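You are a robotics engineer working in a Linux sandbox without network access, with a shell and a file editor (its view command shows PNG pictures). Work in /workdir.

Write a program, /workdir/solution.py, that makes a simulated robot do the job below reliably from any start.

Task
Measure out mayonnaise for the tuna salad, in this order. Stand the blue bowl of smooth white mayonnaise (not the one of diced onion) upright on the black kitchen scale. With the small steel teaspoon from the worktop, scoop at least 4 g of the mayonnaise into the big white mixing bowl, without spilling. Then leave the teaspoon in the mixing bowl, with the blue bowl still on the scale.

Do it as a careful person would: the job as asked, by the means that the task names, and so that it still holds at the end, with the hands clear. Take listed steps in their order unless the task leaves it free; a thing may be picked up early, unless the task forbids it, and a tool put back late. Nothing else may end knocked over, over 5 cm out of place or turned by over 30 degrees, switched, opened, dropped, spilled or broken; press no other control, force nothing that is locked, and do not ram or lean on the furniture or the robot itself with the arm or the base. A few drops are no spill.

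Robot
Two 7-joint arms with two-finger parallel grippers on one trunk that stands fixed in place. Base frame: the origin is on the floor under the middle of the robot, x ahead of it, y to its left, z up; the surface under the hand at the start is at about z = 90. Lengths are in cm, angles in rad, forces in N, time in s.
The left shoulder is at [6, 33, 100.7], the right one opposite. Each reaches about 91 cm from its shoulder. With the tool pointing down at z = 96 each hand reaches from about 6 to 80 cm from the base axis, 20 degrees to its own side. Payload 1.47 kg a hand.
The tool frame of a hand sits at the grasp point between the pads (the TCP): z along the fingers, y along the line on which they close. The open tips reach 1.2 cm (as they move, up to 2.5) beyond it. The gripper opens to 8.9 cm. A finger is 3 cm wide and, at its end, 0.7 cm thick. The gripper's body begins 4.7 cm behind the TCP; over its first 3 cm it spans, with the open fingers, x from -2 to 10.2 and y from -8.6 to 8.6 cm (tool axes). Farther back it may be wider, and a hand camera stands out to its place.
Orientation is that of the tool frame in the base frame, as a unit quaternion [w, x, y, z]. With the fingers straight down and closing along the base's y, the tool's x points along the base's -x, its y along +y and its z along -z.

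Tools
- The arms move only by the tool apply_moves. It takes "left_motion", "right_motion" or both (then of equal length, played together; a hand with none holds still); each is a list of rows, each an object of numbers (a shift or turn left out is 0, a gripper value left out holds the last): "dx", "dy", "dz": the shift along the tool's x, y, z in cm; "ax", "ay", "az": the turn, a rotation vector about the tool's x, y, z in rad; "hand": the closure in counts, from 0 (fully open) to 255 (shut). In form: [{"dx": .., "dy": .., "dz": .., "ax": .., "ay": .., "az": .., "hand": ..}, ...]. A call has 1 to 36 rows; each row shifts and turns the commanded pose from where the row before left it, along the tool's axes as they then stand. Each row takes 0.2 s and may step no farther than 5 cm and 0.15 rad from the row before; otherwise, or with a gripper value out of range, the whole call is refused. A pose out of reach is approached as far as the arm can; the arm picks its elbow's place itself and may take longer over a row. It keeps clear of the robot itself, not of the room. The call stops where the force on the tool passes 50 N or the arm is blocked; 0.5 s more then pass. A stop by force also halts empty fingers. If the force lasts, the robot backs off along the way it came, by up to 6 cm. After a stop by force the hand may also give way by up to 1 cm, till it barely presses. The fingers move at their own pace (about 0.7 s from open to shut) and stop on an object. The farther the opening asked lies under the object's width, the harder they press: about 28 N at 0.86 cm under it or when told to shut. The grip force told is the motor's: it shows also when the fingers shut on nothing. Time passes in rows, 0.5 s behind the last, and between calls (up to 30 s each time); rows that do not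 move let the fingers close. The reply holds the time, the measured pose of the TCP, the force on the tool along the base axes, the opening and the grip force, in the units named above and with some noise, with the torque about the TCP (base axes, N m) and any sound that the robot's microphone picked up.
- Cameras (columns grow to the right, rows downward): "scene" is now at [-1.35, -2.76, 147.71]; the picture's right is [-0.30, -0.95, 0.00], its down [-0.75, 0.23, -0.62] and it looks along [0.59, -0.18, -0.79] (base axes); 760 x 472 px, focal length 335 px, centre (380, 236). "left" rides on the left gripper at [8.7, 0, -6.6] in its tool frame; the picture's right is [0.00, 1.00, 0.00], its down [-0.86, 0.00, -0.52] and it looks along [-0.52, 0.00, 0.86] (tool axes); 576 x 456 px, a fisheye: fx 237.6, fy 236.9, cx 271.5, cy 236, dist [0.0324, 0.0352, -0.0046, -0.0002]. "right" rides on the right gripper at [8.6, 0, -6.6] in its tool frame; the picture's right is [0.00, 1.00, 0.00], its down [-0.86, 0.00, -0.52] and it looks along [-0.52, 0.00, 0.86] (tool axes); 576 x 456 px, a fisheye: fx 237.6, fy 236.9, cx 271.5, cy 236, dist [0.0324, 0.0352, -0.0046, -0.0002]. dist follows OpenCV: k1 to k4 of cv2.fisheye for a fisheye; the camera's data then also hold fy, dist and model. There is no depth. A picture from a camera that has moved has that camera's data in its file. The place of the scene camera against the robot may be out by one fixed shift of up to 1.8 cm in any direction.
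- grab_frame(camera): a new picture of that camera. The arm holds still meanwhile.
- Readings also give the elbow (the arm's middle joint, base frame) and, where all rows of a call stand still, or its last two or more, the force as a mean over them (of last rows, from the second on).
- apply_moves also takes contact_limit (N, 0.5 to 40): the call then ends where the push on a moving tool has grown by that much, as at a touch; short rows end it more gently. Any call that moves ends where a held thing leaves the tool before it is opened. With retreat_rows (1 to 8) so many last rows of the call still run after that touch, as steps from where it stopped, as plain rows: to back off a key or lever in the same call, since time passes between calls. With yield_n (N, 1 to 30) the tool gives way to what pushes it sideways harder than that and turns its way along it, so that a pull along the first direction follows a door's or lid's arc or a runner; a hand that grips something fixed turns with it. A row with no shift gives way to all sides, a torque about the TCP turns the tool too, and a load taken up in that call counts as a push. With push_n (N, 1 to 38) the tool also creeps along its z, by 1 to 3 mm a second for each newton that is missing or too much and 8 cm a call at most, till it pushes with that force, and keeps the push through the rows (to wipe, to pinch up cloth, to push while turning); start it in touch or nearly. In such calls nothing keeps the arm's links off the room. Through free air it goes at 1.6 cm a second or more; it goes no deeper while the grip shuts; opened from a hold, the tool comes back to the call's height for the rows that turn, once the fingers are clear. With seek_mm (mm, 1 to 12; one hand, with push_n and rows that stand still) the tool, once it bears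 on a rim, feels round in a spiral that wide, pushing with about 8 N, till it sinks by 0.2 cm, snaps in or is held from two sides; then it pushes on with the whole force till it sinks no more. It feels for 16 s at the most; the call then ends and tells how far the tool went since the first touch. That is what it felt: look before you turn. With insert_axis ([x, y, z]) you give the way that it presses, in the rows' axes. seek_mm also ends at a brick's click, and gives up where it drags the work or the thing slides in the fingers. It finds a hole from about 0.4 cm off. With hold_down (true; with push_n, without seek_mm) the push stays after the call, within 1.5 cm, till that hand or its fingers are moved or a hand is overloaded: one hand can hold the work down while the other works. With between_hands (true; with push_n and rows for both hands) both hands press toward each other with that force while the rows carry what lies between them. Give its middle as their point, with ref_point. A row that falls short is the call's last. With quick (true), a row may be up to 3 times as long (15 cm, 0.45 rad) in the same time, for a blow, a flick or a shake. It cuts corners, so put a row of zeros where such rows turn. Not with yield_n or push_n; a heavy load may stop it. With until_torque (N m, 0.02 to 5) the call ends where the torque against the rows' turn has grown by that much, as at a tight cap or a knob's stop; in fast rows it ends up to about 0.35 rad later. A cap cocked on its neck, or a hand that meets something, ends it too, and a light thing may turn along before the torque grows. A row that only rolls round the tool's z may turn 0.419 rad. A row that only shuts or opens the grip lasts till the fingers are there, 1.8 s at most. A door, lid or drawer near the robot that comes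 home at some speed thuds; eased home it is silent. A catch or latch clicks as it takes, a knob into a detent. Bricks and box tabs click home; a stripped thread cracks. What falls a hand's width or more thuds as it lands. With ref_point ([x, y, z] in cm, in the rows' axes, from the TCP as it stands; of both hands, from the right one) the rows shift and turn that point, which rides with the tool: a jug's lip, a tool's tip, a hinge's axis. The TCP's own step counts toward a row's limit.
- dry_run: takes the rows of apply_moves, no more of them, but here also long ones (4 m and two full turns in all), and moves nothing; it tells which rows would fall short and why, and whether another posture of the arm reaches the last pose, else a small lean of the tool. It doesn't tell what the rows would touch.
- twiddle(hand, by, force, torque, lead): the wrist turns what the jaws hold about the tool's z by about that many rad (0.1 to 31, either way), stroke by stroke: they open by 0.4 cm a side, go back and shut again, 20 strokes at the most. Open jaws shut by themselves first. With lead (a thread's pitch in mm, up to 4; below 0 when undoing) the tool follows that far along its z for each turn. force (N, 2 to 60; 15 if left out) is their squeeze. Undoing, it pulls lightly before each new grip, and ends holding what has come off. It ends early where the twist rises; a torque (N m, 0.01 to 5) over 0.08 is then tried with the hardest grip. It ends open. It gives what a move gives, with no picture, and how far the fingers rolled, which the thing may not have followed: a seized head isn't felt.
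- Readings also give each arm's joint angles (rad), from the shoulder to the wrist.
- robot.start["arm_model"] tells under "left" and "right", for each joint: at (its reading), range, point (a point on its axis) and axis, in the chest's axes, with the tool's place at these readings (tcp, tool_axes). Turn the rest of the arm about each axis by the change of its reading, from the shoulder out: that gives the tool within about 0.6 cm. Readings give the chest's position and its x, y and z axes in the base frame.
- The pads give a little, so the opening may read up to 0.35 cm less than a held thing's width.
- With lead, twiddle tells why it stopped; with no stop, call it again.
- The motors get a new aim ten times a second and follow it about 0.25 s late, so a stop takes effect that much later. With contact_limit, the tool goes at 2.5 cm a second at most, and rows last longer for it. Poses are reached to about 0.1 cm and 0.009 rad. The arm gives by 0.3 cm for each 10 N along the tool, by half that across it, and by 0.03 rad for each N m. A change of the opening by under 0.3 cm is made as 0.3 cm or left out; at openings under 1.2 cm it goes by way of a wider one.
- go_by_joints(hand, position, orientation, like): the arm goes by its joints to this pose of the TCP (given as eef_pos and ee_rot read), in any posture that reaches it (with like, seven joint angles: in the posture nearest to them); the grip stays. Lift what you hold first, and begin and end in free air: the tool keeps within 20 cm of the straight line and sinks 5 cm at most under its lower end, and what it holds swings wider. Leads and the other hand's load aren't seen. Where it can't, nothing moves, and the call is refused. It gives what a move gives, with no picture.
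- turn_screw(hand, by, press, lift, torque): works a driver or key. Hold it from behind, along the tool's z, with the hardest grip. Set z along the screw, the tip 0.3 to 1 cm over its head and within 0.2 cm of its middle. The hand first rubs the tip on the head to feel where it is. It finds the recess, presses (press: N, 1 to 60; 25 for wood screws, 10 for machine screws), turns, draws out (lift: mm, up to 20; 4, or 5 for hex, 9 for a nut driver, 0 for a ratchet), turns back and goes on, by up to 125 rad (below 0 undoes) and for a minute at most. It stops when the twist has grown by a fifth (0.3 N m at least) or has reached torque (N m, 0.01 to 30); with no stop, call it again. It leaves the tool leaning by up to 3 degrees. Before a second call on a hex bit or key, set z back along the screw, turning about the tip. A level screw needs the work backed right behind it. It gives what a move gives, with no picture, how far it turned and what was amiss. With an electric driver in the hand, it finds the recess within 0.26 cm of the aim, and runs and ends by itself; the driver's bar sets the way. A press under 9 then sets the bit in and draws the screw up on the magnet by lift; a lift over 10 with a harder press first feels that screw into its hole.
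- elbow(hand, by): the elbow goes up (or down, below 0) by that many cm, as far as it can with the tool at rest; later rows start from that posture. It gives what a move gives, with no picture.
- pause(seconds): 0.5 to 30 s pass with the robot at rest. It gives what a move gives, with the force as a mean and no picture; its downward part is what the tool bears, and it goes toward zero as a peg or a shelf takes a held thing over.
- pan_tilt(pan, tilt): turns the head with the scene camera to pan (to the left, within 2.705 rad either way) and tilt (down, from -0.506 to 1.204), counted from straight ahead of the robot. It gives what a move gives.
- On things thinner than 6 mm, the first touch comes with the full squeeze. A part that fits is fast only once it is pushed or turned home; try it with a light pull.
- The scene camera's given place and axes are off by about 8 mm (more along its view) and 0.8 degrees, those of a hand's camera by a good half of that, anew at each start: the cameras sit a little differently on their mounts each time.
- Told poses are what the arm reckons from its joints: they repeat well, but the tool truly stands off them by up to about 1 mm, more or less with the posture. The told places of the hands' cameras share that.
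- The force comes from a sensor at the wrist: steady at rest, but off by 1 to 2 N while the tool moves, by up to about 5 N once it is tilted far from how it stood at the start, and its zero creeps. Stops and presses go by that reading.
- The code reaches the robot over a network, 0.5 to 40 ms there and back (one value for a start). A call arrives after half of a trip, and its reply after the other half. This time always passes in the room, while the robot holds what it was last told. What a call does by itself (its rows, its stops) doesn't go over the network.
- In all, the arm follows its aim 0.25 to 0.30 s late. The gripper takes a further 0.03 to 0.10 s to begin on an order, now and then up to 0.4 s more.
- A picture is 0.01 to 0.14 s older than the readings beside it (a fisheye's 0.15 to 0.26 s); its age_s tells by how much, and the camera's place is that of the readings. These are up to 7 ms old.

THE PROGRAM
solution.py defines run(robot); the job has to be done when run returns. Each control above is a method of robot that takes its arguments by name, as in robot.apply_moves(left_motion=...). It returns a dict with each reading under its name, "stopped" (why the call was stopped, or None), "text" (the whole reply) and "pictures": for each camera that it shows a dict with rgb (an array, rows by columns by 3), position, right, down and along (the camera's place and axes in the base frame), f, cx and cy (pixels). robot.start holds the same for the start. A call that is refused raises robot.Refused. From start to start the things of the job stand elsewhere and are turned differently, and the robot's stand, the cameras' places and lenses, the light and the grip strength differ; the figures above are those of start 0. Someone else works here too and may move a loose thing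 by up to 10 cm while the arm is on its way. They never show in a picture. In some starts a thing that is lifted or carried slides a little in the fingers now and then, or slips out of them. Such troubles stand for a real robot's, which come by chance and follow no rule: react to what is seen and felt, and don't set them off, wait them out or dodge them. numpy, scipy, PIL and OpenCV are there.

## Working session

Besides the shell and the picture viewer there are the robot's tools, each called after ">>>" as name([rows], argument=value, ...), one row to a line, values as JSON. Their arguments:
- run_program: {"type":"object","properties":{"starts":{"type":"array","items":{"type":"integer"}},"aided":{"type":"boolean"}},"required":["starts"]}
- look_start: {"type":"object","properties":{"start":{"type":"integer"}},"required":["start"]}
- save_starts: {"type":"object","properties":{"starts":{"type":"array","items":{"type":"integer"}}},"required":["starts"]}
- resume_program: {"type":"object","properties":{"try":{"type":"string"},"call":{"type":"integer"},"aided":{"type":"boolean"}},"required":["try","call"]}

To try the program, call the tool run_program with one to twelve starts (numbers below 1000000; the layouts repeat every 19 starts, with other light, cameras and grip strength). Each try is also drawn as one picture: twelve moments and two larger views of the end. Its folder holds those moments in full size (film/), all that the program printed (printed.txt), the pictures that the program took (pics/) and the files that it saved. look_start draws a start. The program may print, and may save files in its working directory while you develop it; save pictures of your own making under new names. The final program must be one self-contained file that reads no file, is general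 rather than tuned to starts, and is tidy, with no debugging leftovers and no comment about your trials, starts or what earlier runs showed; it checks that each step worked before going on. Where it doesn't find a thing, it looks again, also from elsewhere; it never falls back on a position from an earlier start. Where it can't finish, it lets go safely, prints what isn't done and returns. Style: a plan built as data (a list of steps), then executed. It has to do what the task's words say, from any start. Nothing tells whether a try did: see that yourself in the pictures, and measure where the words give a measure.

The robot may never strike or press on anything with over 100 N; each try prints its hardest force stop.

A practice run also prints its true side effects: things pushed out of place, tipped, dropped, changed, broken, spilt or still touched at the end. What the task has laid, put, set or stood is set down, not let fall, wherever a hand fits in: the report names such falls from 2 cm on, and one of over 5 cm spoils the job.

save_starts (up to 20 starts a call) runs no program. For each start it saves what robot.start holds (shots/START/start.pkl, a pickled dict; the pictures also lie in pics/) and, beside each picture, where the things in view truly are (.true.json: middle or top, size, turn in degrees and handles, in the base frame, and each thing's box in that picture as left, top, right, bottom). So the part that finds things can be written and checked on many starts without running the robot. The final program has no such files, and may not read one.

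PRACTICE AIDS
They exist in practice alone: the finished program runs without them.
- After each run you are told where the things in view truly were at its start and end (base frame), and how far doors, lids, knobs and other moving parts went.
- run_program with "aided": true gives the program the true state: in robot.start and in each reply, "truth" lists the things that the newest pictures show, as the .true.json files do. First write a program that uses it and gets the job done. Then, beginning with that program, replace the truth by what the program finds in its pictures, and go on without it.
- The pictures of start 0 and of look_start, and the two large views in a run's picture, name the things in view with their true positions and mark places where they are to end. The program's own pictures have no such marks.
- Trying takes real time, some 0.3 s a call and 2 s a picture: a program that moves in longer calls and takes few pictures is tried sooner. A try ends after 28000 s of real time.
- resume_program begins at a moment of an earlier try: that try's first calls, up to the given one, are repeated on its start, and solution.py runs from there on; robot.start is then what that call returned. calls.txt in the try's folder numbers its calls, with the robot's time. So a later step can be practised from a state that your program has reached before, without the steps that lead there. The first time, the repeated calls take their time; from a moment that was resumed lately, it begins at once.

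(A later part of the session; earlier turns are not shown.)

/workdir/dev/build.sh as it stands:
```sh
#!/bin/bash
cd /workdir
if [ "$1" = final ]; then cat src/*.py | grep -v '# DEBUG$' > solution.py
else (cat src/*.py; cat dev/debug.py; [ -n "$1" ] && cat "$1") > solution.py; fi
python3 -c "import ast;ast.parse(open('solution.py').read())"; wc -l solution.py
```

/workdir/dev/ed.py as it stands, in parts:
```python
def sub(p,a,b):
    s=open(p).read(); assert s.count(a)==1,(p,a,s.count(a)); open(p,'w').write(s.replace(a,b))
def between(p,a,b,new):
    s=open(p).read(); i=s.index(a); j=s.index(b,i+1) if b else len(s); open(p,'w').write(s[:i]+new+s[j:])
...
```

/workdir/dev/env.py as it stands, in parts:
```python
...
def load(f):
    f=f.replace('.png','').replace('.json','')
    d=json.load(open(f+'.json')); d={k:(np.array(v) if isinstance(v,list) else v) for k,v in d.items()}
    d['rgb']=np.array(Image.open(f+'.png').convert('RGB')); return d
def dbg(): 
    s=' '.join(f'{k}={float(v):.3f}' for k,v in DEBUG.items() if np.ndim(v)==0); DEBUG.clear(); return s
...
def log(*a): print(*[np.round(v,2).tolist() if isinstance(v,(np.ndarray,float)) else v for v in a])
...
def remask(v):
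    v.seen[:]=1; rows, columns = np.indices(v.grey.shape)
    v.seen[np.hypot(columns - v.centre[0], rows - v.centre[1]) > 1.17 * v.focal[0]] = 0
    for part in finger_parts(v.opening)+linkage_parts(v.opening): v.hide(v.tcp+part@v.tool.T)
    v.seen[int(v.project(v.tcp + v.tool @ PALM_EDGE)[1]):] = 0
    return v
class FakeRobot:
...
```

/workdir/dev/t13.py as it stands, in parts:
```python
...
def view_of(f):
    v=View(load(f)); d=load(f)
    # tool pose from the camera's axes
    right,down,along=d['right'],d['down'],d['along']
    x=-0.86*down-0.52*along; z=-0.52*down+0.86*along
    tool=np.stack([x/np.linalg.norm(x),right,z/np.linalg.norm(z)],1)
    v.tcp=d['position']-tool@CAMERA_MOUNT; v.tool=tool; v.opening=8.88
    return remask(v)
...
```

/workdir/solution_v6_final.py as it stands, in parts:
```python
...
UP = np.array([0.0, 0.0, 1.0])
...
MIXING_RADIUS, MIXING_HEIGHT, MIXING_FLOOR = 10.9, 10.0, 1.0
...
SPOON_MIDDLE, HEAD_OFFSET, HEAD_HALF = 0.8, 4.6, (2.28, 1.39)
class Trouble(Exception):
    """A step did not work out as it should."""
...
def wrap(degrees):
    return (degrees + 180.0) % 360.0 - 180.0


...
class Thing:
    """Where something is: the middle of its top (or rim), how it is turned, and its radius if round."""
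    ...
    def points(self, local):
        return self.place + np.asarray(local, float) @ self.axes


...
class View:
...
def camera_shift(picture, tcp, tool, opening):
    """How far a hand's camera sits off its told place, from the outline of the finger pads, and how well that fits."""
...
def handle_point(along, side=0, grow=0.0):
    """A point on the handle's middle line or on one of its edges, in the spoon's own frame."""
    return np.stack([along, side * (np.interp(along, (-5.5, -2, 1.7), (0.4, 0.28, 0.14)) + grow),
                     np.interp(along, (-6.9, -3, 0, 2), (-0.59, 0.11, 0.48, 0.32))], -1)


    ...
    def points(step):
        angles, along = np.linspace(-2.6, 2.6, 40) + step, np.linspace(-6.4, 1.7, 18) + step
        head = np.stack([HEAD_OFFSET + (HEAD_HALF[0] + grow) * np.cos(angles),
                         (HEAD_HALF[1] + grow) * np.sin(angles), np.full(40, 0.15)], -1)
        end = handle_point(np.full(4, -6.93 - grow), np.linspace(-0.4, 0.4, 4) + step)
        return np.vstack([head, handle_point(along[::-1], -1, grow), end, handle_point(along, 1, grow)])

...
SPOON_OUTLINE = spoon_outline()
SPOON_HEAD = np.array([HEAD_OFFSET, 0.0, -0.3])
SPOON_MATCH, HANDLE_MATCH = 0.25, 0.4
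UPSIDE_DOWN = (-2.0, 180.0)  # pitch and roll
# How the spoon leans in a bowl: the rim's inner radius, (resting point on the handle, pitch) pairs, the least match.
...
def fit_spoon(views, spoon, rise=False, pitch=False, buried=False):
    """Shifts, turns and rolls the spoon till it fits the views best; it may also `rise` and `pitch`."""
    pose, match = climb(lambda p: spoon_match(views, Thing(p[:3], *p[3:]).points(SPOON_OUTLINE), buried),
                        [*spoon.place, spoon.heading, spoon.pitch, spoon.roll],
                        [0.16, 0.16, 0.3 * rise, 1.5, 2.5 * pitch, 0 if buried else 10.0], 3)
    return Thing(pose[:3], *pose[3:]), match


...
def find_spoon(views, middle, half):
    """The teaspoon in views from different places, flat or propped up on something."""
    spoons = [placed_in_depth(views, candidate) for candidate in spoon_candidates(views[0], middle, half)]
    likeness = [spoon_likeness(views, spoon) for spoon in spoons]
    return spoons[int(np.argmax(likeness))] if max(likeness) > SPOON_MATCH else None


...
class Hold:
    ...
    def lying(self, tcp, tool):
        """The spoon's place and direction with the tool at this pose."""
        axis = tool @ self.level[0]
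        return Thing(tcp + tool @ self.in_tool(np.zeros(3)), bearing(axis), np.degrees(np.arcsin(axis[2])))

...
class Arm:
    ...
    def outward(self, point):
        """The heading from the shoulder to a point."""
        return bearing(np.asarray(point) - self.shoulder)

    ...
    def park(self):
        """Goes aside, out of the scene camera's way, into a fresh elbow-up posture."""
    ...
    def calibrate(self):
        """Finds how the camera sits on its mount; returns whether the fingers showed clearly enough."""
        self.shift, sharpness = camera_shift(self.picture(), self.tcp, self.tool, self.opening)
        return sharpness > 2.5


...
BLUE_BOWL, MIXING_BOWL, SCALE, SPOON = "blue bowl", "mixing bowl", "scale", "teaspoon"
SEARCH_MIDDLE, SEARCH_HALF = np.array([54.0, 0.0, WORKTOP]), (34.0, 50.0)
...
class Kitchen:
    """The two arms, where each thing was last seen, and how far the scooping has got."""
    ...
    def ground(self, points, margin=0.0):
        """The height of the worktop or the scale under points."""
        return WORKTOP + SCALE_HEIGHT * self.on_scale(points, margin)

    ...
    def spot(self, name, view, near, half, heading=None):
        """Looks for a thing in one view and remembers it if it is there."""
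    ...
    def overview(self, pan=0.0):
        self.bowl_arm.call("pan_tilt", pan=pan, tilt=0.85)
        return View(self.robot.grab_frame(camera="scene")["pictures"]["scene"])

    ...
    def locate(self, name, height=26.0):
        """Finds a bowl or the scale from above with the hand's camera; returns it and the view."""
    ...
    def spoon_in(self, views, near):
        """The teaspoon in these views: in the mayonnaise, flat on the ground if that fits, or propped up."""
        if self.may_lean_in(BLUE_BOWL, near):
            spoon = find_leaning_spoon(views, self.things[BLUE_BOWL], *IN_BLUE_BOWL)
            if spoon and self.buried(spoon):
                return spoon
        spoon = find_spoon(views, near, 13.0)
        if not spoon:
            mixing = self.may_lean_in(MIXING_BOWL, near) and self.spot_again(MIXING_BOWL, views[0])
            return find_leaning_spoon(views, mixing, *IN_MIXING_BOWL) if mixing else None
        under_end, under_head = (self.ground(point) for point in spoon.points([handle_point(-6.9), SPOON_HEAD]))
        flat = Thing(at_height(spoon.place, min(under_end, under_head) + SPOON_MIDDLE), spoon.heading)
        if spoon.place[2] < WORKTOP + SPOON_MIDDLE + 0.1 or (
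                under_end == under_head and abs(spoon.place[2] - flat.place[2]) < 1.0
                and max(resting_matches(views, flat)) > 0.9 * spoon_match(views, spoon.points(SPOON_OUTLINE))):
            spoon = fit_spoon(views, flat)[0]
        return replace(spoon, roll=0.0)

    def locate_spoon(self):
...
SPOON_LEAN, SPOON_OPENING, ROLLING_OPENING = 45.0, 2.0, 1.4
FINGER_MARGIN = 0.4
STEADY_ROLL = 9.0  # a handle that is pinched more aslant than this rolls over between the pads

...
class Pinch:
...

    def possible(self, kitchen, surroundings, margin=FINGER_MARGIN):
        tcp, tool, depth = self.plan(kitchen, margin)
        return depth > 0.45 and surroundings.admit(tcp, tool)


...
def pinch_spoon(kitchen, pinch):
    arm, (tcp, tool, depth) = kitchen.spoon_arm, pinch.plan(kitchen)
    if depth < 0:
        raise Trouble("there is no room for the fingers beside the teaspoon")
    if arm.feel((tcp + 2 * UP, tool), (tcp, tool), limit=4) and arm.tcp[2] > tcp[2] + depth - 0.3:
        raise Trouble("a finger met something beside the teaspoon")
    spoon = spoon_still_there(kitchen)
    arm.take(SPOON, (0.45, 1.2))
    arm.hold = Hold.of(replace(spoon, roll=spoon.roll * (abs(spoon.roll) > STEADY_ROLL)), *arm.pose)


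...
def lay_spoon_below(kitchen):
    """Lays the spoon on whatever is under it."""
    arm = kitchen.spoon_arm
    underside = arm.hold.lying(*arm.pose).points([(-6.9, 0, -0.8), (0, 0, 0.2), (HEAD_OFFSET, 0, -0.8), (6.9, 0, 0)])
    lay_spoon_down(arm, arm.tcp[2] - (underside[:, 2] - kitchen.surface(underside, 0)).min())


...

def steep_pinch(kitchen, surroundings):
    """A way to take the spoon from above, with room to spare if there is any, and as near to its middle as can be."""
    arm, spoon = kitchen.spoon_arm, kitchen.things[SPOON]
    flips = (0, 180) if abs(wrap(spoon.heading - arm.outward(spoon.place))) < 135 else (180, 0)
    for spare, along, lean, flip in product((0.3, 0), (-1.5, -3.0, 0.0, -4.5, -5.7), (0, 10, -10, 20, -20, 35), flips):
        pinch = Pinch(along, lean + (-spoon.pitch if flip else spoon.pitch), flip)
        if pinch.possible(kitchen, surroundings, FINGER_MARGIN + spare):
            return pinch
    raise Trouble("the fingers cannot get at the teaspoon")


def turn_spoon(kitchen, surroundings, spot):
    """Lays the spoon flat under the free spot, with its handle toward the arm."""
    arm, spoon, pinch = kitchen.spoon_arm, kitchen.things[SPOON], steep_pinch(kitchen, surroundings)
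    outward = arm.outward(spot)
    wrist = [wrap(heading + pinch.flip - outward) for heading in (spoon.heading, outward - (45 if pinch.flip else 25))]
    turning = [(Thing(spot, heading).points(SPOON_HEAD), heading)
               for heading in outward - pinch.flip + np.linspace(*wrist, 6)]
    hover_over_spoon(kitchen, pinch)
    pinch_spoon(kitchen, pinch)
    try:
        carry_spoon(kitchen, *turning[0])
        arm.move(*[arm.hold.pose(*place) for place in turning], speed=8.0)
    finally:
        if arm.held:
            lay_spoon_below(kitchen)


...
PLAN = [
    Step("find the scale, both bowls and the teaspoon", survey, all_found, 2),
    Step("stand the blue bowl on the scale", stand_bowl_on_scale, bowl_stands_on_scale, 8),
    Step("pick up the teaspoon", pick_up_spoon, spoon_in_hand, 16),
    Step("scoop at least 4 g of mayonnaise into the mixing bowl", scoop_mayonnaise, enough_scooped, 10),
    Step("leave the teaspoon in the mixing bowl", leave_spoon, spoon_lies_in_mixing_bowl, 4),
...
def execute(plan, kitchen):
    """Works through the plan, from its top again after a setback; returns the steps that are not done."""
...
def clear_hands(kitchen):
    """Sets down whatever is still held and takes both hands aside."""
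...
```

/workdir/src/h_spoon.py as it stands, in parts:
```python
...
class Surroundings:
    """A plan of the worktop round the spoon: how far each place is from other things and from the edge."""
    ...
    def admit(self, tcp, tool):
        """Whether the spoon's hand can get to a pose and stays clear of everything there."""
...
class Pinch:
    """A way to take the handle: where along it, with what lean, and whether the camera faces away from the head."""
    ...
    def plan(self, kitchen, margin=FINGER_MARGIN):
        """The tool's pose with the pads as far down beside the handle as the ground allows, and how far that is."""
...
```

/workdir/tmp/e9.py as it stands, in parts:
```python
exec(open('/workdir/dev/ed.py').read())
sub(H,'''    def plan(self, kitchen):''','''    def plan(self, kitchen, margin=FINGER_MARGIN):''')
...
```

```bash
cd /workdir && cat src/b_view.py src/g_bowl.py; cat dev/debug.py; cat dev/ed.py
```

```text
# ---------------------------------------------------------------------------- pictures

class View:
    """A picture with its camera. `shift` corrects the camera's place, along its own axes."""

    def __init__(self, picture, shift=(0.0, 0.0, 0.0)):
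        self.rgb = np.asarray(picture["rgb"], np.float32)
        self.axes = np.array([picture["right"], picture["down"], picture["along"]], float)
        self.position = np.asarray(picture["position"], float) + np.asarray(shift) @ self.axes
        self.focal = np.array([picture["f"], picture.get("fy", picture["f"])], float)
        self.centre = np.array([picture["cx"], picture["cy"]], float)
        self.fisheye = picture["dist"] if picture.get("model") == "fisheye" else None
        self.grey = self.rgb.mean(axis=2)
        self.warmth = (self.rgb[..., 0] - self.rgb[..., 2]) / (3 * self.grey + 20)
        self.seen = np.ones(self.grey.shape, np.float32)
        if self.fisheye is not None:
            rows, columns = np.indices(self.grey.shape)
            self.seen[np.hypot(columns - self.centre[0], rows - self.centre[1]) > 1.17 * self.focal[0]] = 0

    def project(self, points):
        local = (np.asarray(points, float) - self.position) @ self.axes.T
        if self.fisheye is None:
            scale = 1 / np.maximum(local[..., 2], 1e-3)
        else:
            off_axis = np.hypot(local[..., 0], local[..., 1]) + 1e-9
            angle = np.arctan2(off_axis, local[..., 2])
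            scale = angle * np.polyval([*self.fisheye[::-1], 1.0], angle ** 2) / off_axis
        return (self.centre + self.focal * local[..., :2] * scale[..., None]).astype(np.float32)

    def sample(self, image, points):
        """The image's values at a list or a grid of points in space."""
        pixels = self.project(points)
        values = cv2.remap(image, pixels.reshape(-1, pixels.shape[-2], 2), None, cv2.INTER_LINEAR)
        return values.reshape(pixels.shape[:-1] + image.shape[2:])

    def hide(self, corners):
        """Marks what lies behind the convex body with these corners as not seen."""
        outline = cv2.convexHull(np.clip(self.project(corners), -4000, 4000).astype(np.int32))
        cv2.fillConvexPoly(self.seen, outline, 0)

    def foreign(self):
        """0 where the picture has the worktop's warm colour, up to 1 where it is grey or cold."""
        warm = self.warmth[(self.warmth > 0.18) & (self.seen > 0)]
        usual = np.median(warm) if warm.size else 0.4
        return np.clip(1.15 - 1.3 * self.warmth / usual, 0, 1).astype(np.float32)

    def contrast(self, image, inner, outer):
        """Mean step of the image across an outline, given as pairs of points on its two sides."""
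        pairs = np.stack([inner, outer])
        weight = self.sample(self.seen, pairs).min(axis=0)
        values = self.sample(image, pairs)
        return float((weight * (values[0] - values[1])).sum() / max(weight.sum(), 0.4 * len(weight)))

    @cached_property
    def edges(self):
        field = edge_field(self.rgb)
        return np.dstack([field.real, field.imag]) * self.seen[..., None]

    def follows(self, points, ahead):
        """How well the picture's edges run along an outline, from -1 to 1 for each of its points.

        `ahead` holds for each point one a little farther along the outline.
        """
        step = self.project(ahead) - self.project(points)
        doubled = 2 * np.arctan2(step[..., 1], step[..., 0])
        edges = self.sample(self.edges, points)
        return edges[..., 0] * np.cos(doubled) - edges[..., 1] * np.sin(doubled)


def edge_field(rgb):
    """Edges as complex numbers: the angle is twice that of the normal, the size nears 1 where they stand out."""
    light = np.sqrt(rgb + 8)
    squared = ((cv2.Scharr(light, -1, 0, 1) + 1j * cv2.Scharr(light, -1, 1, 0)) ** 2).sum(axis=2)
    clutter = cv2.GaussianBlur(np.sqrt(np.abs(squared)), (0, 0), 12) ** 2
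    return (squared / (np.abs(squared) + 0.5 * clutter + 100)).astype(np.complex64)


def plan_grid(middle, half, cell):
    """A level grid of points; rows run along x, columns along y."""
    half = np.broadcast_to(half, 2)
    x, y = (cell * np.arange(-round(h / cell), round(h / cell) + 1) for h in half)
    return np.asarray(middle, float) + np.stack(np.meshgrid(x, y, [0.0], indexing="ij"), -1)[:, :, 0]


def within(grid, middle, half):
    return (np.abs(grid - middle)[..., :2] <= half).all(axis=-1)


def stencil(half, cell, heading=0.0):
    """Coordinates along and across `heading` for the cells of a square filter."""
    cells = plan_grid(np.zeros(3), half, cell)
    return cells @ towards(heading), cells @ towards(heading + 90)


def mean_under(plan, mask):
    return cv2.filter2D(plan, -1, (mask / mask.sum()).astype(np.float32), borderType=cv2.BORDER_CONSTANT)


def mean_seen(plan, seen, mask):
    """Like mean_under, over what is seen; it fades where much is hidden."""
    return mean_under(plan * seen, mask) / np.maximum(mean_under(seen, mask), 0.6)


def peak(scores):
    return np.unravel_index(np.argmax(scores), scores.shape)


def camera_shift(picture, tcp, tool, opening):
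    """How far a hand's camera sits off its told place, from the outline of the finger pads, and how well that fits."""
    view = View(picture)
    light = np.sqrt(np.clip(view.rgb.max(axis=2), 30, 130))

    def outline(grow):
        points = []
        for side in (-1, 1):
            inner, outer, tip = side * opening / 2, side * (opening / 2 + 0.65), 1.2 + grow
            points += [np.linspace((-1.2, inner, tip), (1.2, inner, tip), 14),
                       np.linspace((-1.5 - 2 * grow, inner, -2.0), (-1.5 - 2 * grow, inner, 0.8), 14),
                       np.linspace((1.4, inner + side * 0.15, tip), (1.4, outer - side * 0.15, tip), 10),
                       np.linspace((1.5, outer + side * grow, -0.6), (1.5, outer + side * grow, 0.9), 14)]
        return tcp + np.vstack(points) @ tool.T

    def fit(band):
        outside, inside = outline(band), outline(-band)
        return lambda shift: view.contrast(light, outside - shift @ view.axes, inside - shift @ view.axes)

    coarse, fine = fit(0.22), fit(0.08)
    seeds = sorted(np.array(list(product(np.linspace(-1.5, 1.5, 13), repeat=3))), key=coarse)[-12:]
    found = [climb(fine, climb(coarse, seed, [0.12] * 3, 2)[0], [0.06] * 3, 3) for seed in seeds]
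    return max(found, key=lambda pair: pair[1])


# ---------------------------------------------------------------------------- the blue bowl

BOWL_LEAN = 30.0
BOWL_LIFT = 2.5
BOWL_SLIDE = 2.2  # how far the bowl can slide down the pads and still be held


def way_out(heading):
    """The hand's shift for each cm of height, as it comes to the bowl and leaves with it."""
    return UP - 0.27 * towards(heading)


def bowl_grasp(bowl, heading):
    tool = aim(heading, BOWL_LEAN)
    return bowl.place + 0.25 * tool[:, 2], tool


def best_bowl_heading(arm, bowl, others):
    """The heading at which both fingers go down beside the bowl with most room from its neighbours."""
    def crowding(heading):
        tcp, tool = bowl_grasp(bowl, heading)
        swept = tcp + hand_points(FULL_OPENING) @ tool.T + np.arange(0, 4, 0.25)[:, None, None] * way_out(heading)
        return (sum(max(0.0, 0.6 - clearance(swept, other).min()) ** 2 for other in others)
                + 1e-5 * wrap(heading - arm.outward(bowl.place)) ** 2)

    for heading in sorted(arm.outward(bowl.place) + np.arange(-90, 91, 2), key=crowding):
        tcp, tool = bowl_grasp(bowl, heading)
        if arm.reaches(tcp, tool) and arm.reaches(tcp + 4.5 * way_out(heading), tool):
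            log('heading', heading, crowding(heading))  # DEBUG
            return heading
    raise Trouble("the blue bowl is out of reach")


def carrying_way(bowl, grasp, start, goal, others):
    """Shifts of the held bowl from `start` to `goal`: low, and over bare worktop where there is a way."""
    tcp, tool = grasp
    body = np.vstack([bowl.place + ellipse(radius, radius, 16) - depth * UP
                      for radius, depth in ((2.3, MAYO_HEIGHT), (3.2, 3.5), (3.8, 2.2), (MAYO_RADIUS, 0.5))])
    carried = np.vstack([body, tcp + hand_points(8.3) @ tool.T])

    def laid_out(corner):
        shifts = np.vstack([np.linspace(start, corner, 9), np.linspace(corner, goal, 13)[1:]])
        points = carried + shifts[:, None]
        overhang = np.zeros(len(shifts))
        rise = np.zeros(len(shifts))
        for other in others:
            within = apart(points, other.place) < other.radius + (0.8 if other.radius > 8 else -0.1)
            rise = np.maximum(rise, np.where(within, other.place[2] + 0.5 - points[..., 2], 0).max(axis=1))
            overhang += np.clip(other.radius + 3.5 - apart(bowl.place + shifts, other.place), 0, 3.5)
        shifts[:, 2] += ndimage.maximum_filter1d(rise, 3)
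        lengths = apart(shifts[1:], shifts[:-1])
        return (lengths * (1 + 1.5 * overhang[1:] + 3 * rise[1:])).sum(), shifts

    corners = plan_grid((2 * start + goal) / 3, 12.0, 1.5).reshape(-1, 3)
    return min((laid_out(corner) for corner in corners), key=lambda way: way[0])[1]


def bowl_still_there(kitchen, tolerance):
    before = kitchen.things[BLUE_BOWL]
    bowl = kitchen.spot(BLUE_BOWL, kitchen.bowl_arm.look(), before.place, 3.0)
    if not bowl or apart(bowl.place, before.place) > tolerance:
        raise Trouble("the blue bowl is no longer where it was")
    return bowl


def grip_bowl(kitchen):
    """Takes the blue bowl across its rim; returns the hand's heading and the dishes round it."""
    arm = kitchen.bowl_arm
    bowl, view = kitchen.locate(BLUE_BOWL)
    dishes = find_dishes([view, *arm.look_from_both_sides(bowl.place)], bowl.place, 14.0)
    mixing, _ = kitchen.locate(MIXING_BOWL, 32.0)
    others = [mixing] + [dish for dish in dishes if apart(dish.place, bowl.place) > MAYO_RADIUS
                         and apart(dish.place, mixing.place) > MIXING_RADIUS]
    for d in others: log('   dish', d.place - at_height(bowl.place, 90), d.radius, d.heading)  # DEBUG
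    heading = best_bowl_heading(arm, bowl, others)
    tcp, tool = bowl_grasp(bowl, heading)
    arm.travel(tcp + 4.5 * way_out(heading), tool)
    tcp, tool = bowl_grasp(bowl_still_there(kitchen, 1.5), heading)
    try:
        if arm.feel((tcp + 3.5 * way_out(heading), tool), (tcp, tool), limit=4) and arm.tcp[2] > tcp[2] + 0.6:
            raise Trouble("a finger met something beside the blue bowl")
        bowl_still_there(kitchen, 0.8)
        arm.take(BLUE_BOWL, (7.7, 8.7))
    except Trouble:
        arm.move((arm.tcp + 4.5 * way_out(heading), tool), speed=5.0)
        raise
    return heading, others


def carry_bowl_over_pan(kitchen, heading, others):
    """Carries the bowl low, and near the scale so high that it clears the pan even if it has slid in the fingers."""
    arm = kitchen.bowl_arm
    bowl, tcp, tool = kitchen.things[BLUE_BOWL], arm.tcp, aim(heading, BOWL_LEAN)
    foot = bowl.place[2] - MAYO_HEIGHT - WORKTOP
    lift, lift_over_pan = max(0.7, BOWL_LIFT - foot), SCALE_HEIGHT + BOWL_SLIDE - foot
    try:
        arm.move((tcp + lift * way_out(heading), tool), speed=3.0)
        for _ in range(3):
            goal = at_height(pan_middle(kitchen) - bowl.place, lift)
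            if apart(arm.tcp - tcp, goal) < 1.5:
                break
            way = carrying_way(bowl, (tcp, tool), at_height(arm.tcp - tcp, lift), goal, others)
            way[:, 2] = np.maximum(way[:, 2], lift_over_pan * kitchen.on_scale(bowl.place + way, MAYO_RADIUS + 2.5))
            arm.move(*[(tcp + shift, tool) for shift in way], speed=10.0)
            kitchen.spot_again(SCALE, arm.look())
    finally:
        kitchen.things[BLUE_BOWL] = Thing(bowl.place + arm.tcp - tcp, radius=MAYO_RADIUS)


def set_bowl_down(arm):
    arm.feel((at_height(arm.tcp, WORKTOP + MAYO_HEIGHT - 1.0), arm.tool), limit=3.5, speed=1.0)
    arm.release(FULL_OPENING)
    arm.move((arm.tcp - 5 * arm.tool[:, 2] + UP, arm.tool), speed=6.0)


def pan_middle(kitchen):
    return kitchen.things[SCALE].points((PAN_OFFSET, 0, 0))


def bowl_seen_on_pan(kitchen, view):
    """Whether the view shows the blue rim, level and round its filling, over the middle of the pan; weighs it if so."""
    bowl = kitchen.spot(BLUE_BOWL, view, pan_middle(kitchen), 11.0)
    if not bowl or apart(bowl.place, pan_middle(kitchen)) > 3.0:
        return False
    kitchen.weigh(view)
    return True


def bowl_stands_on_scale(kitchen):
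    kitchen.spoon_arm.park()
    return bowl_seen_on_pan(kitchen, kitchen.locate(SCALE)[1])


def stand_bowl_on_scale(kitchen):
    try:
        carry_bowl_over_pan(kitchen, *grip_bowl(kitchen))
    finally:
        if kitchen.bowl_arm.held:
            set_bowl_down(kitchen.bowl_arm)


DEBUG={}
def dbg():
    s=' '.join(f'{k}={float(v):.3f}' for k,v in DEBUG.items() if np.ndim(v)==0); DEBUG.clear(); return s
def log(*a):
    f=lambda v: np.round(v,2).tolist() if isinstance(v,(np.ndarray,float,np.floating)) else (f'<{np.round(v.place,2).tolist()} h{v.heading:.1f} p{v.pitch:.0f}>' if isinstance(v,Thing) else v)
    open('log.txt','a').write(' '.join(str(f(v)) for v in a)+'\n')
def keep(view,name,n=[0]):
    n[0]+=1
    import pickle
    pickle.dump({k:(v.astype(np.uint8) if k in('rgb','seen') else v) for k,v in view.__dict__.items() if k not in('grey','warmth','edges')},open(f'v{n[0]:03d}_{name}.pkl','wb'))
    log(f'  [v{n[0]:03d}_{name}]')
def sub(p,a,b):
    s=open(p).read(); assert s.count(a)==1,(p,a,s.count(a)); open(p,'w').write(s.replace(a,b))
def between(p,a,b,new):
    s=open(p).read(); i=s.index(a); j=s.index(b,i+1) if b else len(s); open(p,'w').write(s[:i]+new+s[j:])
A,B,C,D,E,F,G,H,I,Z=['/workdir/src/'+n+'.py' for n in 'a_head b_view c_find d_read e_arm f_kitchen g_bowl h_spoon i_scoop z_plan'.split()]
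```

```bash
cd /workdir && cat > dev/t14.py <<'EOF'
__name__='x'; exec(open('/workdir/dev/t13.py').read())
d='runs/048_start80'
def sview(f,shift):
    v=view_of(f); v.position=v.position+shift@v.axes; return remask(v)
v=view_of(f'{d}/pics/003_left.png'); shift,sh=camera_shift(load(f'{d}/pics/003_left.png'),v.tcp,v.tool,8.88); log(shift,sh)
k=Kitchen(FakeRobot(80%19)); k.spoon_in_use=True
for ns in ((324,327,330),(342,345,348),(353,356,359)):
    V=[sview(f'{d}/pics/{n}_left.png',shift) for n in ns]
    k.spot(SCALE,V[1],np.array([48,6,90.]),12.0); k.spot(BLUE_BOWL,V[1],np.array([50.4,6.1,90.]),6.0); k.things[MIXING_BOWL]=Thing(np.array([45.1,-25.9,100]),radius=MIXING_RADIUS)
    log({n:(np.round(t.place,1).tolist(),round(float(t.heading))) for n,t in k.things.items()})
    near=np.array([45.7,-0.9,91.7])
    s0=find_spoon(V,near,13.0); log('find',s0 and (s0.place,s0.heading,s0.pitch,s0.roll),dbg())
    s=k.spoon_in(V,near); log('in',s and (s.place,s.heading,s.pitch,s.roll))
    if not s: continue
    k.things[SPOON]=s; S=Surroundings(k,V)
    for along in (0,-1.5,-3,-4.5,-5.7):
        row=[]
        for lean in (0,20,-20,45):
            p=Pinch(along,lean+s.pitch); tcp,tool,depth=p.plan(k); row.append((round(float(depth),2),bool(S.admit(tcp,tool))))
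        log(along,s.points(handle_point(along)),row)
EOF
python3 dev/t14.py
```

```text
[0.14, 0.03, 0.19] 3.56
spot scale Thing(place=array([49.2 ,  6.15, 91.8 ]), heading=np.float64(-0.375), pitch=0.0, roll=0.0, radius=0.0) score=0.653 edge=1.280
spot blue bowl Thing(place=array([50.4  ,  6.175, 96.5  ]), heading=0.0, pitch=0.0, roll=0.0, radius=4.15) score=0.137 grain=0.050 bright=151.979 blue=0.230 second=0.002 edge=0.089
{'scale': ([49.2, 6.2, 91.8], 0), 'blue bowl': ([50.4, 6.2, 96.5], 0), 'mixing bowl': ([45.1, -25.9, 100.0], 0)}
find (array([45.86364812, -1.4363195 , 91.3512078 ]), np.float64(-78.0328937185652), np.float64(-9.089616066206036), np.float64(0.0)) like=0.605 next=0.110 rank=0.000 pitch=-9.090 z=91.351
in (array([45.86364812, -1.4363195 , 91.3512078 ]), np.float64(-78.0328937185652), np.float64(-9.089616066206036), 0.0)
0 [45.88, -1.51, 91.83] [(-0.18, True), (-0.18, True), (-0.05, False), (-0.05, True)]
-1.5 [45.57, -0.03, 91.88] [(-0.13, True), (-0.13, True), (0.0, True), (0.0, True)]
-3 [45.25, 1.44, 91.93] [(-3.3, True), (-0.07, True), (-3.16, True), (-1.7, True)]
-4.5 [44.94, 2.94, 91.9] [(-4.54, True), (-4.77, True), (-3.92, True), (-3.35, True)]
-5.7 [44.68, 4.13, 91.88] [(-4.68, True), (-4.8, True), (-4.67, True), (-4.67, True)]
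spot scale Thing(place=array([49.2 ,  6.15, 91.8 ]), heading=np.float64(-0.375), pitch=0.0, roll=0.0, radius=0.0) like=0.605 next=0.110 rank=0.000 pitch=-9.090 z=91.351 score=0.658 edge=1.303
spot blue bowl Thing(place=array([50.375,  6.225, 96.5  ]), heading=0.0, pitch=0.0, roll=0.0, radius=4.15) score=0.142 grain=0.049 bright=154.183 blue=0.235 second=0.004 edge=0.086
{'scale': ([49.2, 6.2, 91.8], 0), 'blue bowl': ([50.4, 6.2, 96.5], 0), 'mixing bowl': ([45.1, -25.9, 100.0], 0), 'teaspoon': ([45.9, -1.4, 91.4], -78)}
find (array([45.90601539, -1.49211926, 91.33371306]), np.float64(-77.53059640674996), np.float64(-10.11861086487648), np.float64(0.0)) like=0.627 next=0.023 rank=0.000 pitch=-10.119 z=91.334
in (array([45.90601539, -1.49211926, 91.33371306]), np.float64(-77.53059640674996), np.float64(-10.11861086487648), 0.0)
0 [45.92, -1.57, 91.81] [(-0.2, True), (-0.2, True), (-0.07, False), (-0.07, True)]
-1.5 [45.6, -0.1, 91.89] [(-0.12, True), (-0.12, True), (0.01, True), (0.01, True)]
-3 [45.27, 1.37, 91.97] [(-3.22, True), (-0.04, True), (-3.08, True), (-1.64, True)]
-4.5 [44.94, 2.86, 91.97] [(-4.32, True), (-3.73, True), (-3.83, True), (-3.28, True)]
-5.7 [44.68, 4.05, 91.97] [(-4.58, True), (-4.71, True), (-4.59, True), (-4.59, True)]
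spot scale Thing(place=array([49.15,  6.1 , 91.8 ]), heading=np.float64(-1.125), pitch=0.0, roll=0.0, radius=0.0) like=0.627 next=0.023 rank=0.000 pitch=-10.119 z=91.334 score=0.654 edge=1.298
spot blue bowl Thing(place=array([50.4  ,  6.225, 96.5  ]), heading=0.0, pitch=0.0, roll=0.0, radius=4.15) score=0.144 grain=0.049 bright=154.236 blue=0.238 second=0.004 edge=0.086
{'scale': ([49.2, 6.1, 91.8], -1), 'blue bowl': ([50.4, 6.2, 96.5], 0), 'mixing bowl': ([45.1, -25.9, 100.0], 0), 'teaspoon': ([45.9, -1.5, 91.3], -78)}
find (array([45.87994196, -1.42619588, 91.25576408]), np.float64(-78.19446986008853), np.float64(-8.83137140623866), np.float64(0.0)) like=0.637 next=0.019 rank=0.000 pitch=-8.831 z=91.256
in (array([45.87994196, -1.42619588, 91.25576408]), np.float64(-78.19446986008853), np.float64(-8.83137140623866), 0.0)
0 [45.9, -1.5, 91.73] [(-0.28, True), (-0.28, True), (-0.15, False), (-0.15, True)]
-1.5 [45.59, -0.02, 91.78] [(-0.23, True), (-0.23, True), (-0.1, True), (-0.1, True)]
-3 [45.28, 1.46, 91.83] [(-3.41, True), (-0.18, True), (-3.28, True), (-1.81, True)]
-4.5 [44.97, 2.95, 91.79] [(-4.66, True), (-4.89, True), (-4.4, True), (-3.46, True)]
-5.7 [44.72, 4.14, 91.76] [(-4.8, True), (-4.92, True), (-4.79, True), (-4.79, True)]
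```

```bash
cd /workdir && cp -r src src_v6 && cat > tmp/e.py <<'EOF'
exec(open('/workdir/dev/ed.py').read())
sub(C,'''SPOON_HEAD = np.array([HEAD_OFFSET, 0.0, -0.3])
''','''SPOON_HEAD = np.array([HEAD_OFFSET, 0.0, -0.3])
SPOON_UNDERSIDE = np.vstack([handle_point(np.linspace(-6.9, 2, 19)) - 0.22 * UP, (HEAD_OFFSET, 0, -0.8), (6.9, 0, 0)])
''')
sub(F,'''            spoon = fit_spoon(views, flat)[0]
        return replace(spoon, roll=0.0)
''','''            return replace(fit_spoon(views, flat)[0], roll=0.0)
        underside = spoon.points(SPOON_UNDERSIDE)
        sunk = np.clip(self.ground(underside, -0.3) - underside[:, 2], 0, 0.6).max()
        return replace(spoon, place=spoon.place + sunk * UP, roll=0.0)
''')
sub(H,'''    def possible(self, kitchen, surroundings, margin=FINGER_MARGIN):
        tcp, tool, depth = self.plan(kitchen, margin)
        return depth > 0.45 and surroundings.admit(tcp, tool)
''','''    def possible(self, kitchen, surroundings, margin=FINGER_MARGIN, least_depth=FIRM_DEPTH):
        tcp, tool, depth = self.plan(kitchen, margin)
        return depth > least_depth and surroundings.admit(tcp, tool)
''')
sub(H,'''FINGER_MARGIN = 0.4
''','''FINGER_MARGIN, FIRM_DEPTH = 0.4, 0.45
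''')
sub(H,'arm.tcp[2] > tcp[2] + depth - 0.3:','arm.tcp[2] > tcp[2] + max(depth - 0.3, 0.15):')
sub(H,'''    underside = arm.hold.lying(*arm.pose).points([(-6.9, 0, -0.8), (0, 0, 0.2), (HEAD_OFFSET, 0, -0.8), (6.9, 0, 0)])
''','''    underside = arm.hold.lying(*arm.pose).points(SPOON_UNDERSIDE)
''')
between(H,'def steep_pinch','def turn_spoon','''def steep_pinch(kitchen, surroundings):
    """A way to take the spoon from above: as roomy, as firm and as near to its middle as can be."""
    arm, spoon = kitchen.spoon_arm, kitchen.things[SPOON]
    flips = (0, 180) if abs(wrap(spoon.heading - arm.outward(spoon.place))) < 135 else (180, 0)
    demands = (FINGER_MARGIN + 0.3, FIRM_DEPTH), (FINGER_MARGIN, FIRM_DEPTH), (FINGER_MARGIN, 0.25), (FINGER_MARGIN, 0.1)
    for demand, along, lean, flip in product(demands, (-1.5, -3.0, 0.0, -4.5, -5.7), (0, 10, -10, 20, -20, 35), flips):
        pinch = Pinch(along, lean + (-spoon.pitch if flip else spoon.pitch), flip)
        if pinch.possible(kitchen, surroundings, *demand):
            return pinch
    raise Trouble("the fingers cannot get at the teaspoon")


''')
EOF
python3 tmp/e.py && python3 dev/t14.py | grep -v ^spot; cat > tmp/x.py <<EOF

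def run(robot):
    for k,v in $(python3 -c "
import pickle;s=pickle.load(open('/workdir/shots/4/start.pkl','rb'));print({k:s[k] for k in('arm_model','chest position','chest axes')})").items(): robot.start.setdefault(k,v)
    kitchen = Kitchen(robot); kitchen.spoon_in_use=True; kitchen.weights=[212,203]
    kitchen.things[SPOON]=Thing(np.array([45.,0,92]))
    for arm in kitchen.arms: arm.park(); arm.calibrate()
    view = kitchen.overview()
    for name in (SCALE, MIXING_BOWL, BLUE_BOWL):
        if not kitchen.spot(name, view, SEARCH_MIDDLE, SEARCH_HALF): kitchen.locate(name)
    kitchen.locate(MIXING_BOWL,32.0)
    not_done = execute(PLAN, kitchen)
    clear_hands(kitchen)
    print([s.goal for s in not_done], kitchen.weights, kitchen.grams_given)
EOF
dev/build.sh tmp/x.py
```

```text
[0.14, 0.03, 0.19] 3.56
{'scale': ([49.2, 6.2, 91.8], 0), 'blue bowl': ([50.4, 6.2, 96.5], 0), 'mixing bowl': ([45.1, -25.9, 100.0], 0)}
find (array([45.86364812, -1.4363195 , 91.3512078 ]), np.float64(-78.0328937185652), np.float64(-9.089616066206036), np.float64(0.0)) like=0.605 next=0.110 rank=0.000 pitch=-9.090 z=91.351
in (array([45.86364812, -1.4363195 , 91.66570179]), np.float64(-78.0328937185652), np.float64(-9.089616066206036), 0.0)
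0 [45.88, -1.51, 92.14] [(0.13, True), (0.13, True), (0.26, False), (0.26, True)]
-1.5 [45.57, -0.03, 92.19] [(0.19, True), (0.19, True), (0.32, True), (0.32, True)]
-3 [45.25, 1.44, 92.25] [(-2.98, True), (0.24, True), (-2.85, True), (-1.39, True)]
-4.5 [44.94, 2.94, 92.22] [(-4.22, True), (-4.46, True), (-3.6, True), (-3.03, True)]
-5.7 [44.68, 4.13, 92.2] [(-4.36, True), (-4.48, True), (-4.36, True), (-4.36, True)]
{'scale': ([49.2, 6.2, 91.8], 0), 'blue bowl': ([50.4, 6.2, 96.5], 0), 'mixing bowl': ([45.1, -25.9, 100.0], 0), 'teaspoon': ([45.9, -1.4, 91.7], -78)}
find (array([45.90601539, -1.49211926, 91.33371306]), np.float64(-77.53059640674996), np.float64(-10.11861086487648), np.float64(0.0)) like=0.627 next=0.023 rank=0.000 pitch=-10.119 z=91.334
in (array([45.90601539, -1.49211926, 91.6755058 ]), np.float64(-77.53059640674996), np.float64(-10.11861086487648), 0.0)
0 [45.92, -1.57, 92.15] [(0.14, True), (0.14, True), (0.27, False), (0.27, True)]
-1.5 [45.6, -0.1, 92.23] [(0.22, True), (0.22, True), (0.35, True), (0.35, True)]
-3 [45.27, 1.37, 92.31] [(-2.88, True), (0.3, True), (-2.74, True), (-1.3, True)]
-4.5 [44.94, 2.86, 92.31] [(-3.97, True), (-3.39, True), (-3.49, True), (-2.94, True)]
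-5.7 [44.68, 4.05, 92.31] [(-4.24, True), (-4.37, True), (-4.24, True), (-4.25, True)]
{'scale': ([49.2, 6.1, 91.8], -1), 'blue bowl': ([50.4, 6.2, 96.5], 0), 'mixing bowl': ([45.1, -25.9, 100.0], 0), 'teaspoon': ([45.9, -1.5, 91.7], -78)}
find (array([45.87994196, -1.42619588, 91.25576408]), np.float64(-78.19446986008853), np.float64(-8.83137140623866), np.float64(0.0)) like=0.637 next=0.019 rank=0.000 pitch=-8.831 z=91.256
in (array([45.87994196, -1.42619588, 91.66324798]), np.float64(-78.19446986008853), np.float64(-8.83137140623866), 0.0)
0 [45.9, -1.5, 92.14] [(0.13, True), (0.13, True), (0.26, False), (0.26, True)]
-1.5 [45.59, -0.02, 92.19] [(0.18, True), (0.18, True), (0.31, True), (0.31, True)]
-3 [45.28, 1.46, 92.23] [(-3.01, True), (0.23, True), (-2.87, True), (-1.41, True)]
-4.5 [44.97, 2.95, 92.2] [(-4.25, True), (-4.48, True), (-3.99, True), (-3.06, True)]
-5.7 [44.72, 4.14, 92.17] [(-4.39, True), (-4.51, True), (-4.38, True), (-4.39, True)]
1702 solution.py
```

>>> resume_program(try="048_start80", call=293, aided=true)

```text
start 80: the program ran to its end; ended at 605 s after 151 calls; force stops 0; side effects: spilled 10 ml or g; something was spilt; picture: runs/049_start80/film.png
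truly, at the start (base frame, cm): mayonnaise bowl middle [74.4, -3.5, 92.3], turned -90.0 degrees; kitchen scale pan top [50.8, 6.0, 91.8], turned -90.0 degrees; teaspoon middle [55.4, 23.8, 90.7], turned -138.0 degrees; mixing bowl middle [45.1, -25.9, 95.0], turned -1.0 degrees; kitchen scale tare button middle [40.4, 0.5, 91.9], slid to -0.0 (shut 0.0, open 0.2); kitchen scale middle [49.0, 6.0, 90.9], turned -90.0 degrees; gherkin piece middle [67.9, 9.1, 92.9], turned -108.0 degrees
truly, at the end (base frame, cm): mayonnaise bowl middle [50.4, 6.2, 94.1], turned -90.0 degrees; kitchen scale pan top [50.8, 6.0, 91.8], turned -90.0 degrees; teaspoon middle [47.6, -0.5, 91.7], turned -84.0 degrees; mixing bowl middle [45.1, -25.9, 95.0], turned -1.0 degrees
truly, parts that move: kitchen scale tare button slides from 0 (shut) to 2 (open) mm: -0 at the start, -0 to -0 on the way, -0 at the end
While trying to pick up the teaspoon: there is no room for the fingers beside the teaspoon.
While trying to pick up the teaspoon: there is no room for the fingers beside the teaspoon.
While trying to pick up the teaspoon: the fingers missed the teaspoon.
While trying to pick up the teaspoon: the teaspoon was not found.
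['pick up the teaspoon', 'scoop at least 4 g of mayonnaise into the mixing bowl', 'leave the teaspoon in the mixing bowl', 'have the blue bowl still on the scale'] [212, 203] 0.0
```

```bash
cd /workdir; cat dev/lg.sh; grep -v -E ' (pause|pan_tilt) ' runs/049_start80/log.txt | sed -E 's/ q \[.*\] el \[[^]]*\]//' | tail -n +20 | head -120 | cut -c1-210
```

```text
#!/bin/bash
# lg.sh run t0 t1 [q]
python3 - "$@" <<'P'
import sys,re
a=sys.argv[1:]; t0=float(a[1]) if len(a)>1 else 0; t1=float(a[2]) if len(a)>2 else 1e9; t=0; out=[]
for l in open(f'/workdir/runs/{a[0]}/log.txt'):
    m=re.match(r'([\d.]+) (left|right) ',l)
    if m: t=float(m[1])
    if not t0<=t<=t1: continue
    if m and ' pause ' in l and l.rstrip().endswith(']'): continue
    if 'q' not in a: l=re.sub(r' q \[.*?\] el \[.*?\]','',l)
    l=l.replace(' apply_moves','').replace(', ',',').replace(' r0.00','').replace(' p0>','>').replace(' h0.0>','>').replace('; the commanded pose is now the measured one','').replace('the force on the tool changed by as much as was asked','TOUCH').replace('left [','L[').replace('right [','R[').rstrip()
    l=re.sub(r' second=\S+','',l)
    if l.startswith('  [v') and out: out[-1]+=l[1:]
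    else: out.append(l)
print('\n'.join(o[:230] for o in out))
P
413.0 left apply_moves [42.97, 12.29, 105.64] F [-0.5, -0.1, -0.4] w 8.89  
  [v004_left]
415.8 left apply_moves [32.58, -0.11, 105.52] F [-0.5, 0.2, -0.9] w 8.89  
  [v005_left]
find spoon <[45.72, -1.05, 91.69] h-77.5 p-8> like=0.681 next=0.108 rank=0.000 pitch=-7.943 z=91.686
upside False False
turn spoon Pinch(along=-1.5, lean=np.float64(2.0567236880710746), flip=0) [58.22, 25.95, 92.2] [np.float64(-69.79256255737411), -25.0]
423.4 left apply_moves [32.61, -0.07, 105.52] F [-0.4, 0.4, -0.8] w 2.06  
425.8 left apply_moves [45.37, 0.3, 97.92] F [0.1, 0.4, 0.1] w 2.06  
  [v006_left]
refit <[45.72, -1.49, 91.69] h-79.0 p-8> -10.0 match=0.592
pinch Pinch(along=-1.5, lean=np.float64(2.0567236880710746), flip=0) -0.0
TROUBLE there is no room for the fingers beside the teaspoon
428.0 left apply_moves [45.41, 0.33, 104.96] F [-0.2, 0.5, -1.1] w 2.06  
429.4 left apply_moves [45.39, 0.29, 104.96] F [-0.3, 0.0, -1.1] w 8.89  
431.5 left apply_moves [41.7, 2.04, 105.65] F [-0.4, -0.1, -1.1] w 8.89  
  [v007_left]
433.9 left apply_moves [43.82, 10.8, 105.58] F [-0.3, 0.0, -0.9] w 8.89  
  [v008_left]
436.7 left apply_moves [33.3, -1.43, 105.59] F [0.2, 0.0, -0.8] w 8.89  
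  [v009_left]
find spoon <[45.83, -1.48, 91.58] h-77.9 p-10> like=0.630 next=0.151 rank=0.000 pitch=-9.987 z=91.474
upside False False
turn spoon Pinch(along=-1.5, lean=np.float64(0.013304355975572335), flip=0) [58.83, 26.02, 92.2] [np.float64(-70.38548369301586), -25.0]
443.9 left apply_moves [33.31, -1.42, 105.59] F [0.0, -0.2, -0.7] w 2.03  
446.1 left apply_moves [45.56, -0.08, 98.02] F [0.4, 0.2, -0.4] w 2.03  
  [v010_left]
refit <[45.67, -1.48, 91.58] h-79.4 p-10> -12.5 match=0.563
pinch Pinch(along=-1.5, lean=np.float64(0.013304355975572335), flip=0) -0.08
TROUBLE there is no room for the fingers beside the teaspoon
448.5 left apply_moves [45.56, -0.15, 105.0] F [0.1, 0.3, -0.4] w 2.03  
449.6 left apply_moves [45.55, -0.15, 104.97] F [-0.1, 0.5, -0.5] w 8.89  
451.8 left apply_moves [41.71, 2.08, 105.63] F [-0.7, 0.1, -0.7] w 8.89  
  [v011_left]
454.2 left apply_moves [43.79, 10.86, 105.54] F [-0.3, 0.0, -0.7] w 8.89  
  [v012_left]
457.0 left apply_moves [33.23, -1.42, 105.61] F [0.0, -0.2, -0.7] w 8.89  
  [v013_left]
find spoon <[45.74, -1.01, 91.85] h-78.3 p-6> like=0.690 next=0.095 rank=0.000 pitch=-6.259 z=91.626
upside False False
turn spoon Pinch(along=0.0, lean=np.float64(26.2590140255398), flip=180) [59.24, 25.99, 92.2] [np.float64(109.20813359533247), 135.0]
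464.1 left apply_moves [33.27, -1.4, 105.64] F [-0.5, -0.5, -0.9] w 2.03  
469.1 left apply_moves [45.67, -0.83, 98.27] F [-0.2, 1.0, 0.7] w 2.03  
  [v014_left]
refit <[45.66, -0.77, 91.85] h-77.2 p-6> -5.0 match=0.607
pinch Pinch(along=0.0, lean=np.float64(26.2590140255398), flip=180) 0.45
472.3 left apply_moves [45.69, -0.62, 94.79] F [0.2, 1.3, 0.2] w 2.03  
  [v015_left]
refit <[45.62, -0.61, 91.85] h-77.2 p-6> -2.5 match=0.605
475.0 left apply_moves [45.72, -0.64, 94.91] F [-0.4, 1.5, 1.3] w 0.0 stopped in row 1 (left hand): the held thing left the tool; the commanded pose is now the measured one 
475.9 left apply_moves [45.71, -0.65, 94.97] F [-0.4, 0.8, 2.0] w 2.69  
TROUBLE the fingers missed the teaspoon
477.5 left apply_moves [45.74, -0.58, 104.88] F [0.1, 0.8, -0.2] w 2.69  
478.9 left apply_moves [45.73, -0.58, 104.89] F [0.2, 0.9, -0.1] w 8.86  
483.2 left apply_moves [41.55, 2.91, 105.55] F [-0.6, -0.2, -0.8] w 8.89  
  [v016_left]
485.6 left apply_moves [43.64, 11.65, 105.6] F [-0.5, 0.2, -0.6] w 8.89  
  [v017_left]
488.4 left apply_moves [33.08, -0.64, 105.68] F [-0.4, -0.2, -0.5] w 8.89  
  [v018_left]
find spoon None like=0.018 next=0.013 rank=3.000 pitch=8.756 z=91.774
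496.2 left apply_moves [44.84, 5.99, 105.53] F [-0.6, 0.0, -0.9] w 8.89  
  [v019_left]
498.6 left apply_moves [45.93, 14.9, 105.57] F [-0.3, 0.5, -0.8] w 8.89  
  [v020_left]
501.4 left apply_moves [36.73, 1.62, 105.66] F [-0.1, -0.2, -0.8] w 8.89  
  [v021_left]
find spoon None like=0.119 next=0.075 rank=0.000 pitch=-9.636 z=91.746
508.6 left apply_moves [36.78, 1.63, 112.99] F [-0.1, -0.7, -0.9] w 8.86  
510.2 left go_by_joints [27.93, 48.03, 120.0] F [-0.3, 0.6, -0.5] w 8.89  
spot teaspoon None score=0.072 second=0.019
spot teaspoon None score=0.070 second=0.019
spot teaspoon None score=0.073 second=0.021
529.3 left apply_moves [36.7, 25.24, 105.65] F [-0.4, 0.3, -0.5] w 8.89  
  [v022_left]
531.7 left apply_moves [34.81, 33.71, 105.6] F [-0.5, 1.0, -0.4] w 8.86  
  [v023_left]
534.2 left apply_moves [31.08, 18.75, 105.7] F [-0.5, 0.0, -0.8] w 8.89  
  [v024_left]
find spoon None like=0.063 next=0.037 rank=3.000 pitch=1.214 z=89.829
540.6 left apply_moves [60.7, 24.86, 105.49] F [-0.2, 0.8, -0.5] w 8.89  
  [v025_left]
543.0 left apply_moves [57.8, 33.53, 105.59] F [-0.1, 0.4, -0.6] w 8.89  
  [v026_left]
545.8 left apply_moves [55.42, 17.24, 105.69] F [-0.7, 0.5, -0.2] w 8.89  
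  [v027_left]
find spoon None like=0.034 next=0.031 rank=0.000 pitch=17.180 z=92.586
551.4 left apply_moves [38.05, 3.61, 105.47] F [-0.4, 0.0, -1.1] w 8.89  
  [v028_left]
553.8 left apply_moves [40.47, 12.25, 105.51] F [-0.6, -0.1, -0.6] w 8.89  
  [v029_left]
556.4 left apply_moves [29.6, 0.5, 105.63] F [-0.6, 0.0, -0.7] w 8.89  
  [v030_left]
find spoon None like=0.231 next=0.103 rank=0.000 pitch=-7.714 z=91.590
565.7 left apply_moves [61.2, 2.48, 105.41] F [-0.7, -0.1, -0.4] w 8.89  
  [v031_left]
568.9 left apply_moves [61.71, 11.88, 105.68] F [-0.3, 0.2, -0.9] w 8.89  
  [v032_left]
571.7 left apply_moves [53.66, -2.73, 105.66] F [-0.3, -0.2, -1.0] w 8.86  
  [v033_left]
find spoon None like=0.019 next=0.004 rank=2.000 pitch=-12.520 z=95.697
577.4 left apply_moves [39.21, -19.48, 105.52] F [-0.3, -0.4, -0.4] w 8.86  
  [v034_left]
579.8 left apply_moves [43.97, -11.49, 105.62] F [-0.2, -0.2, -0.7] w 8.89  
  [v035_left]
582.6 left apply_moves [29.84, -20.48, 105.48] F [-0.1, -0.8, -0.6] w 8.89  
  [v036_left]
spot mixing bowl <[45.3, -25.95, 100.0] h0.0 p0> like=0.148 next=0.094 rank=3.000 pitch=-1.648 z=94.632 score=0.698 second=0.250 edge=1.956
find spoon None 
591.2 left apply_moves [62.11, -20.35, 105.5] F [-0.1, -0.5, -0.7] w 8.89  
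  [v037_left]
593.6 left apply_moves [64.94, -11.33, 105.51] F [-0.3, -0.5, -0.7] w 8.86  
  [v038_left]
596.5 left apply_moves [53.31, -23.64, 105.57] F [0.0, -0.4, -0.7] w 8.89  
  [v039_left]
find spoon None like=0.085 next=0.075 rank=1.000 pitch=-10.089 z=90.532
TROUBLE the teaspoon was not found
602.0 left apply_moves [53.29, -23.62, 112.93] F [0.0, -0.6, -0.7] w 8.86  
605.2 left go_by_joints [28.02, 48.0, 120.0] F [0.0, 1.1, -0.1] w 8.89  
```

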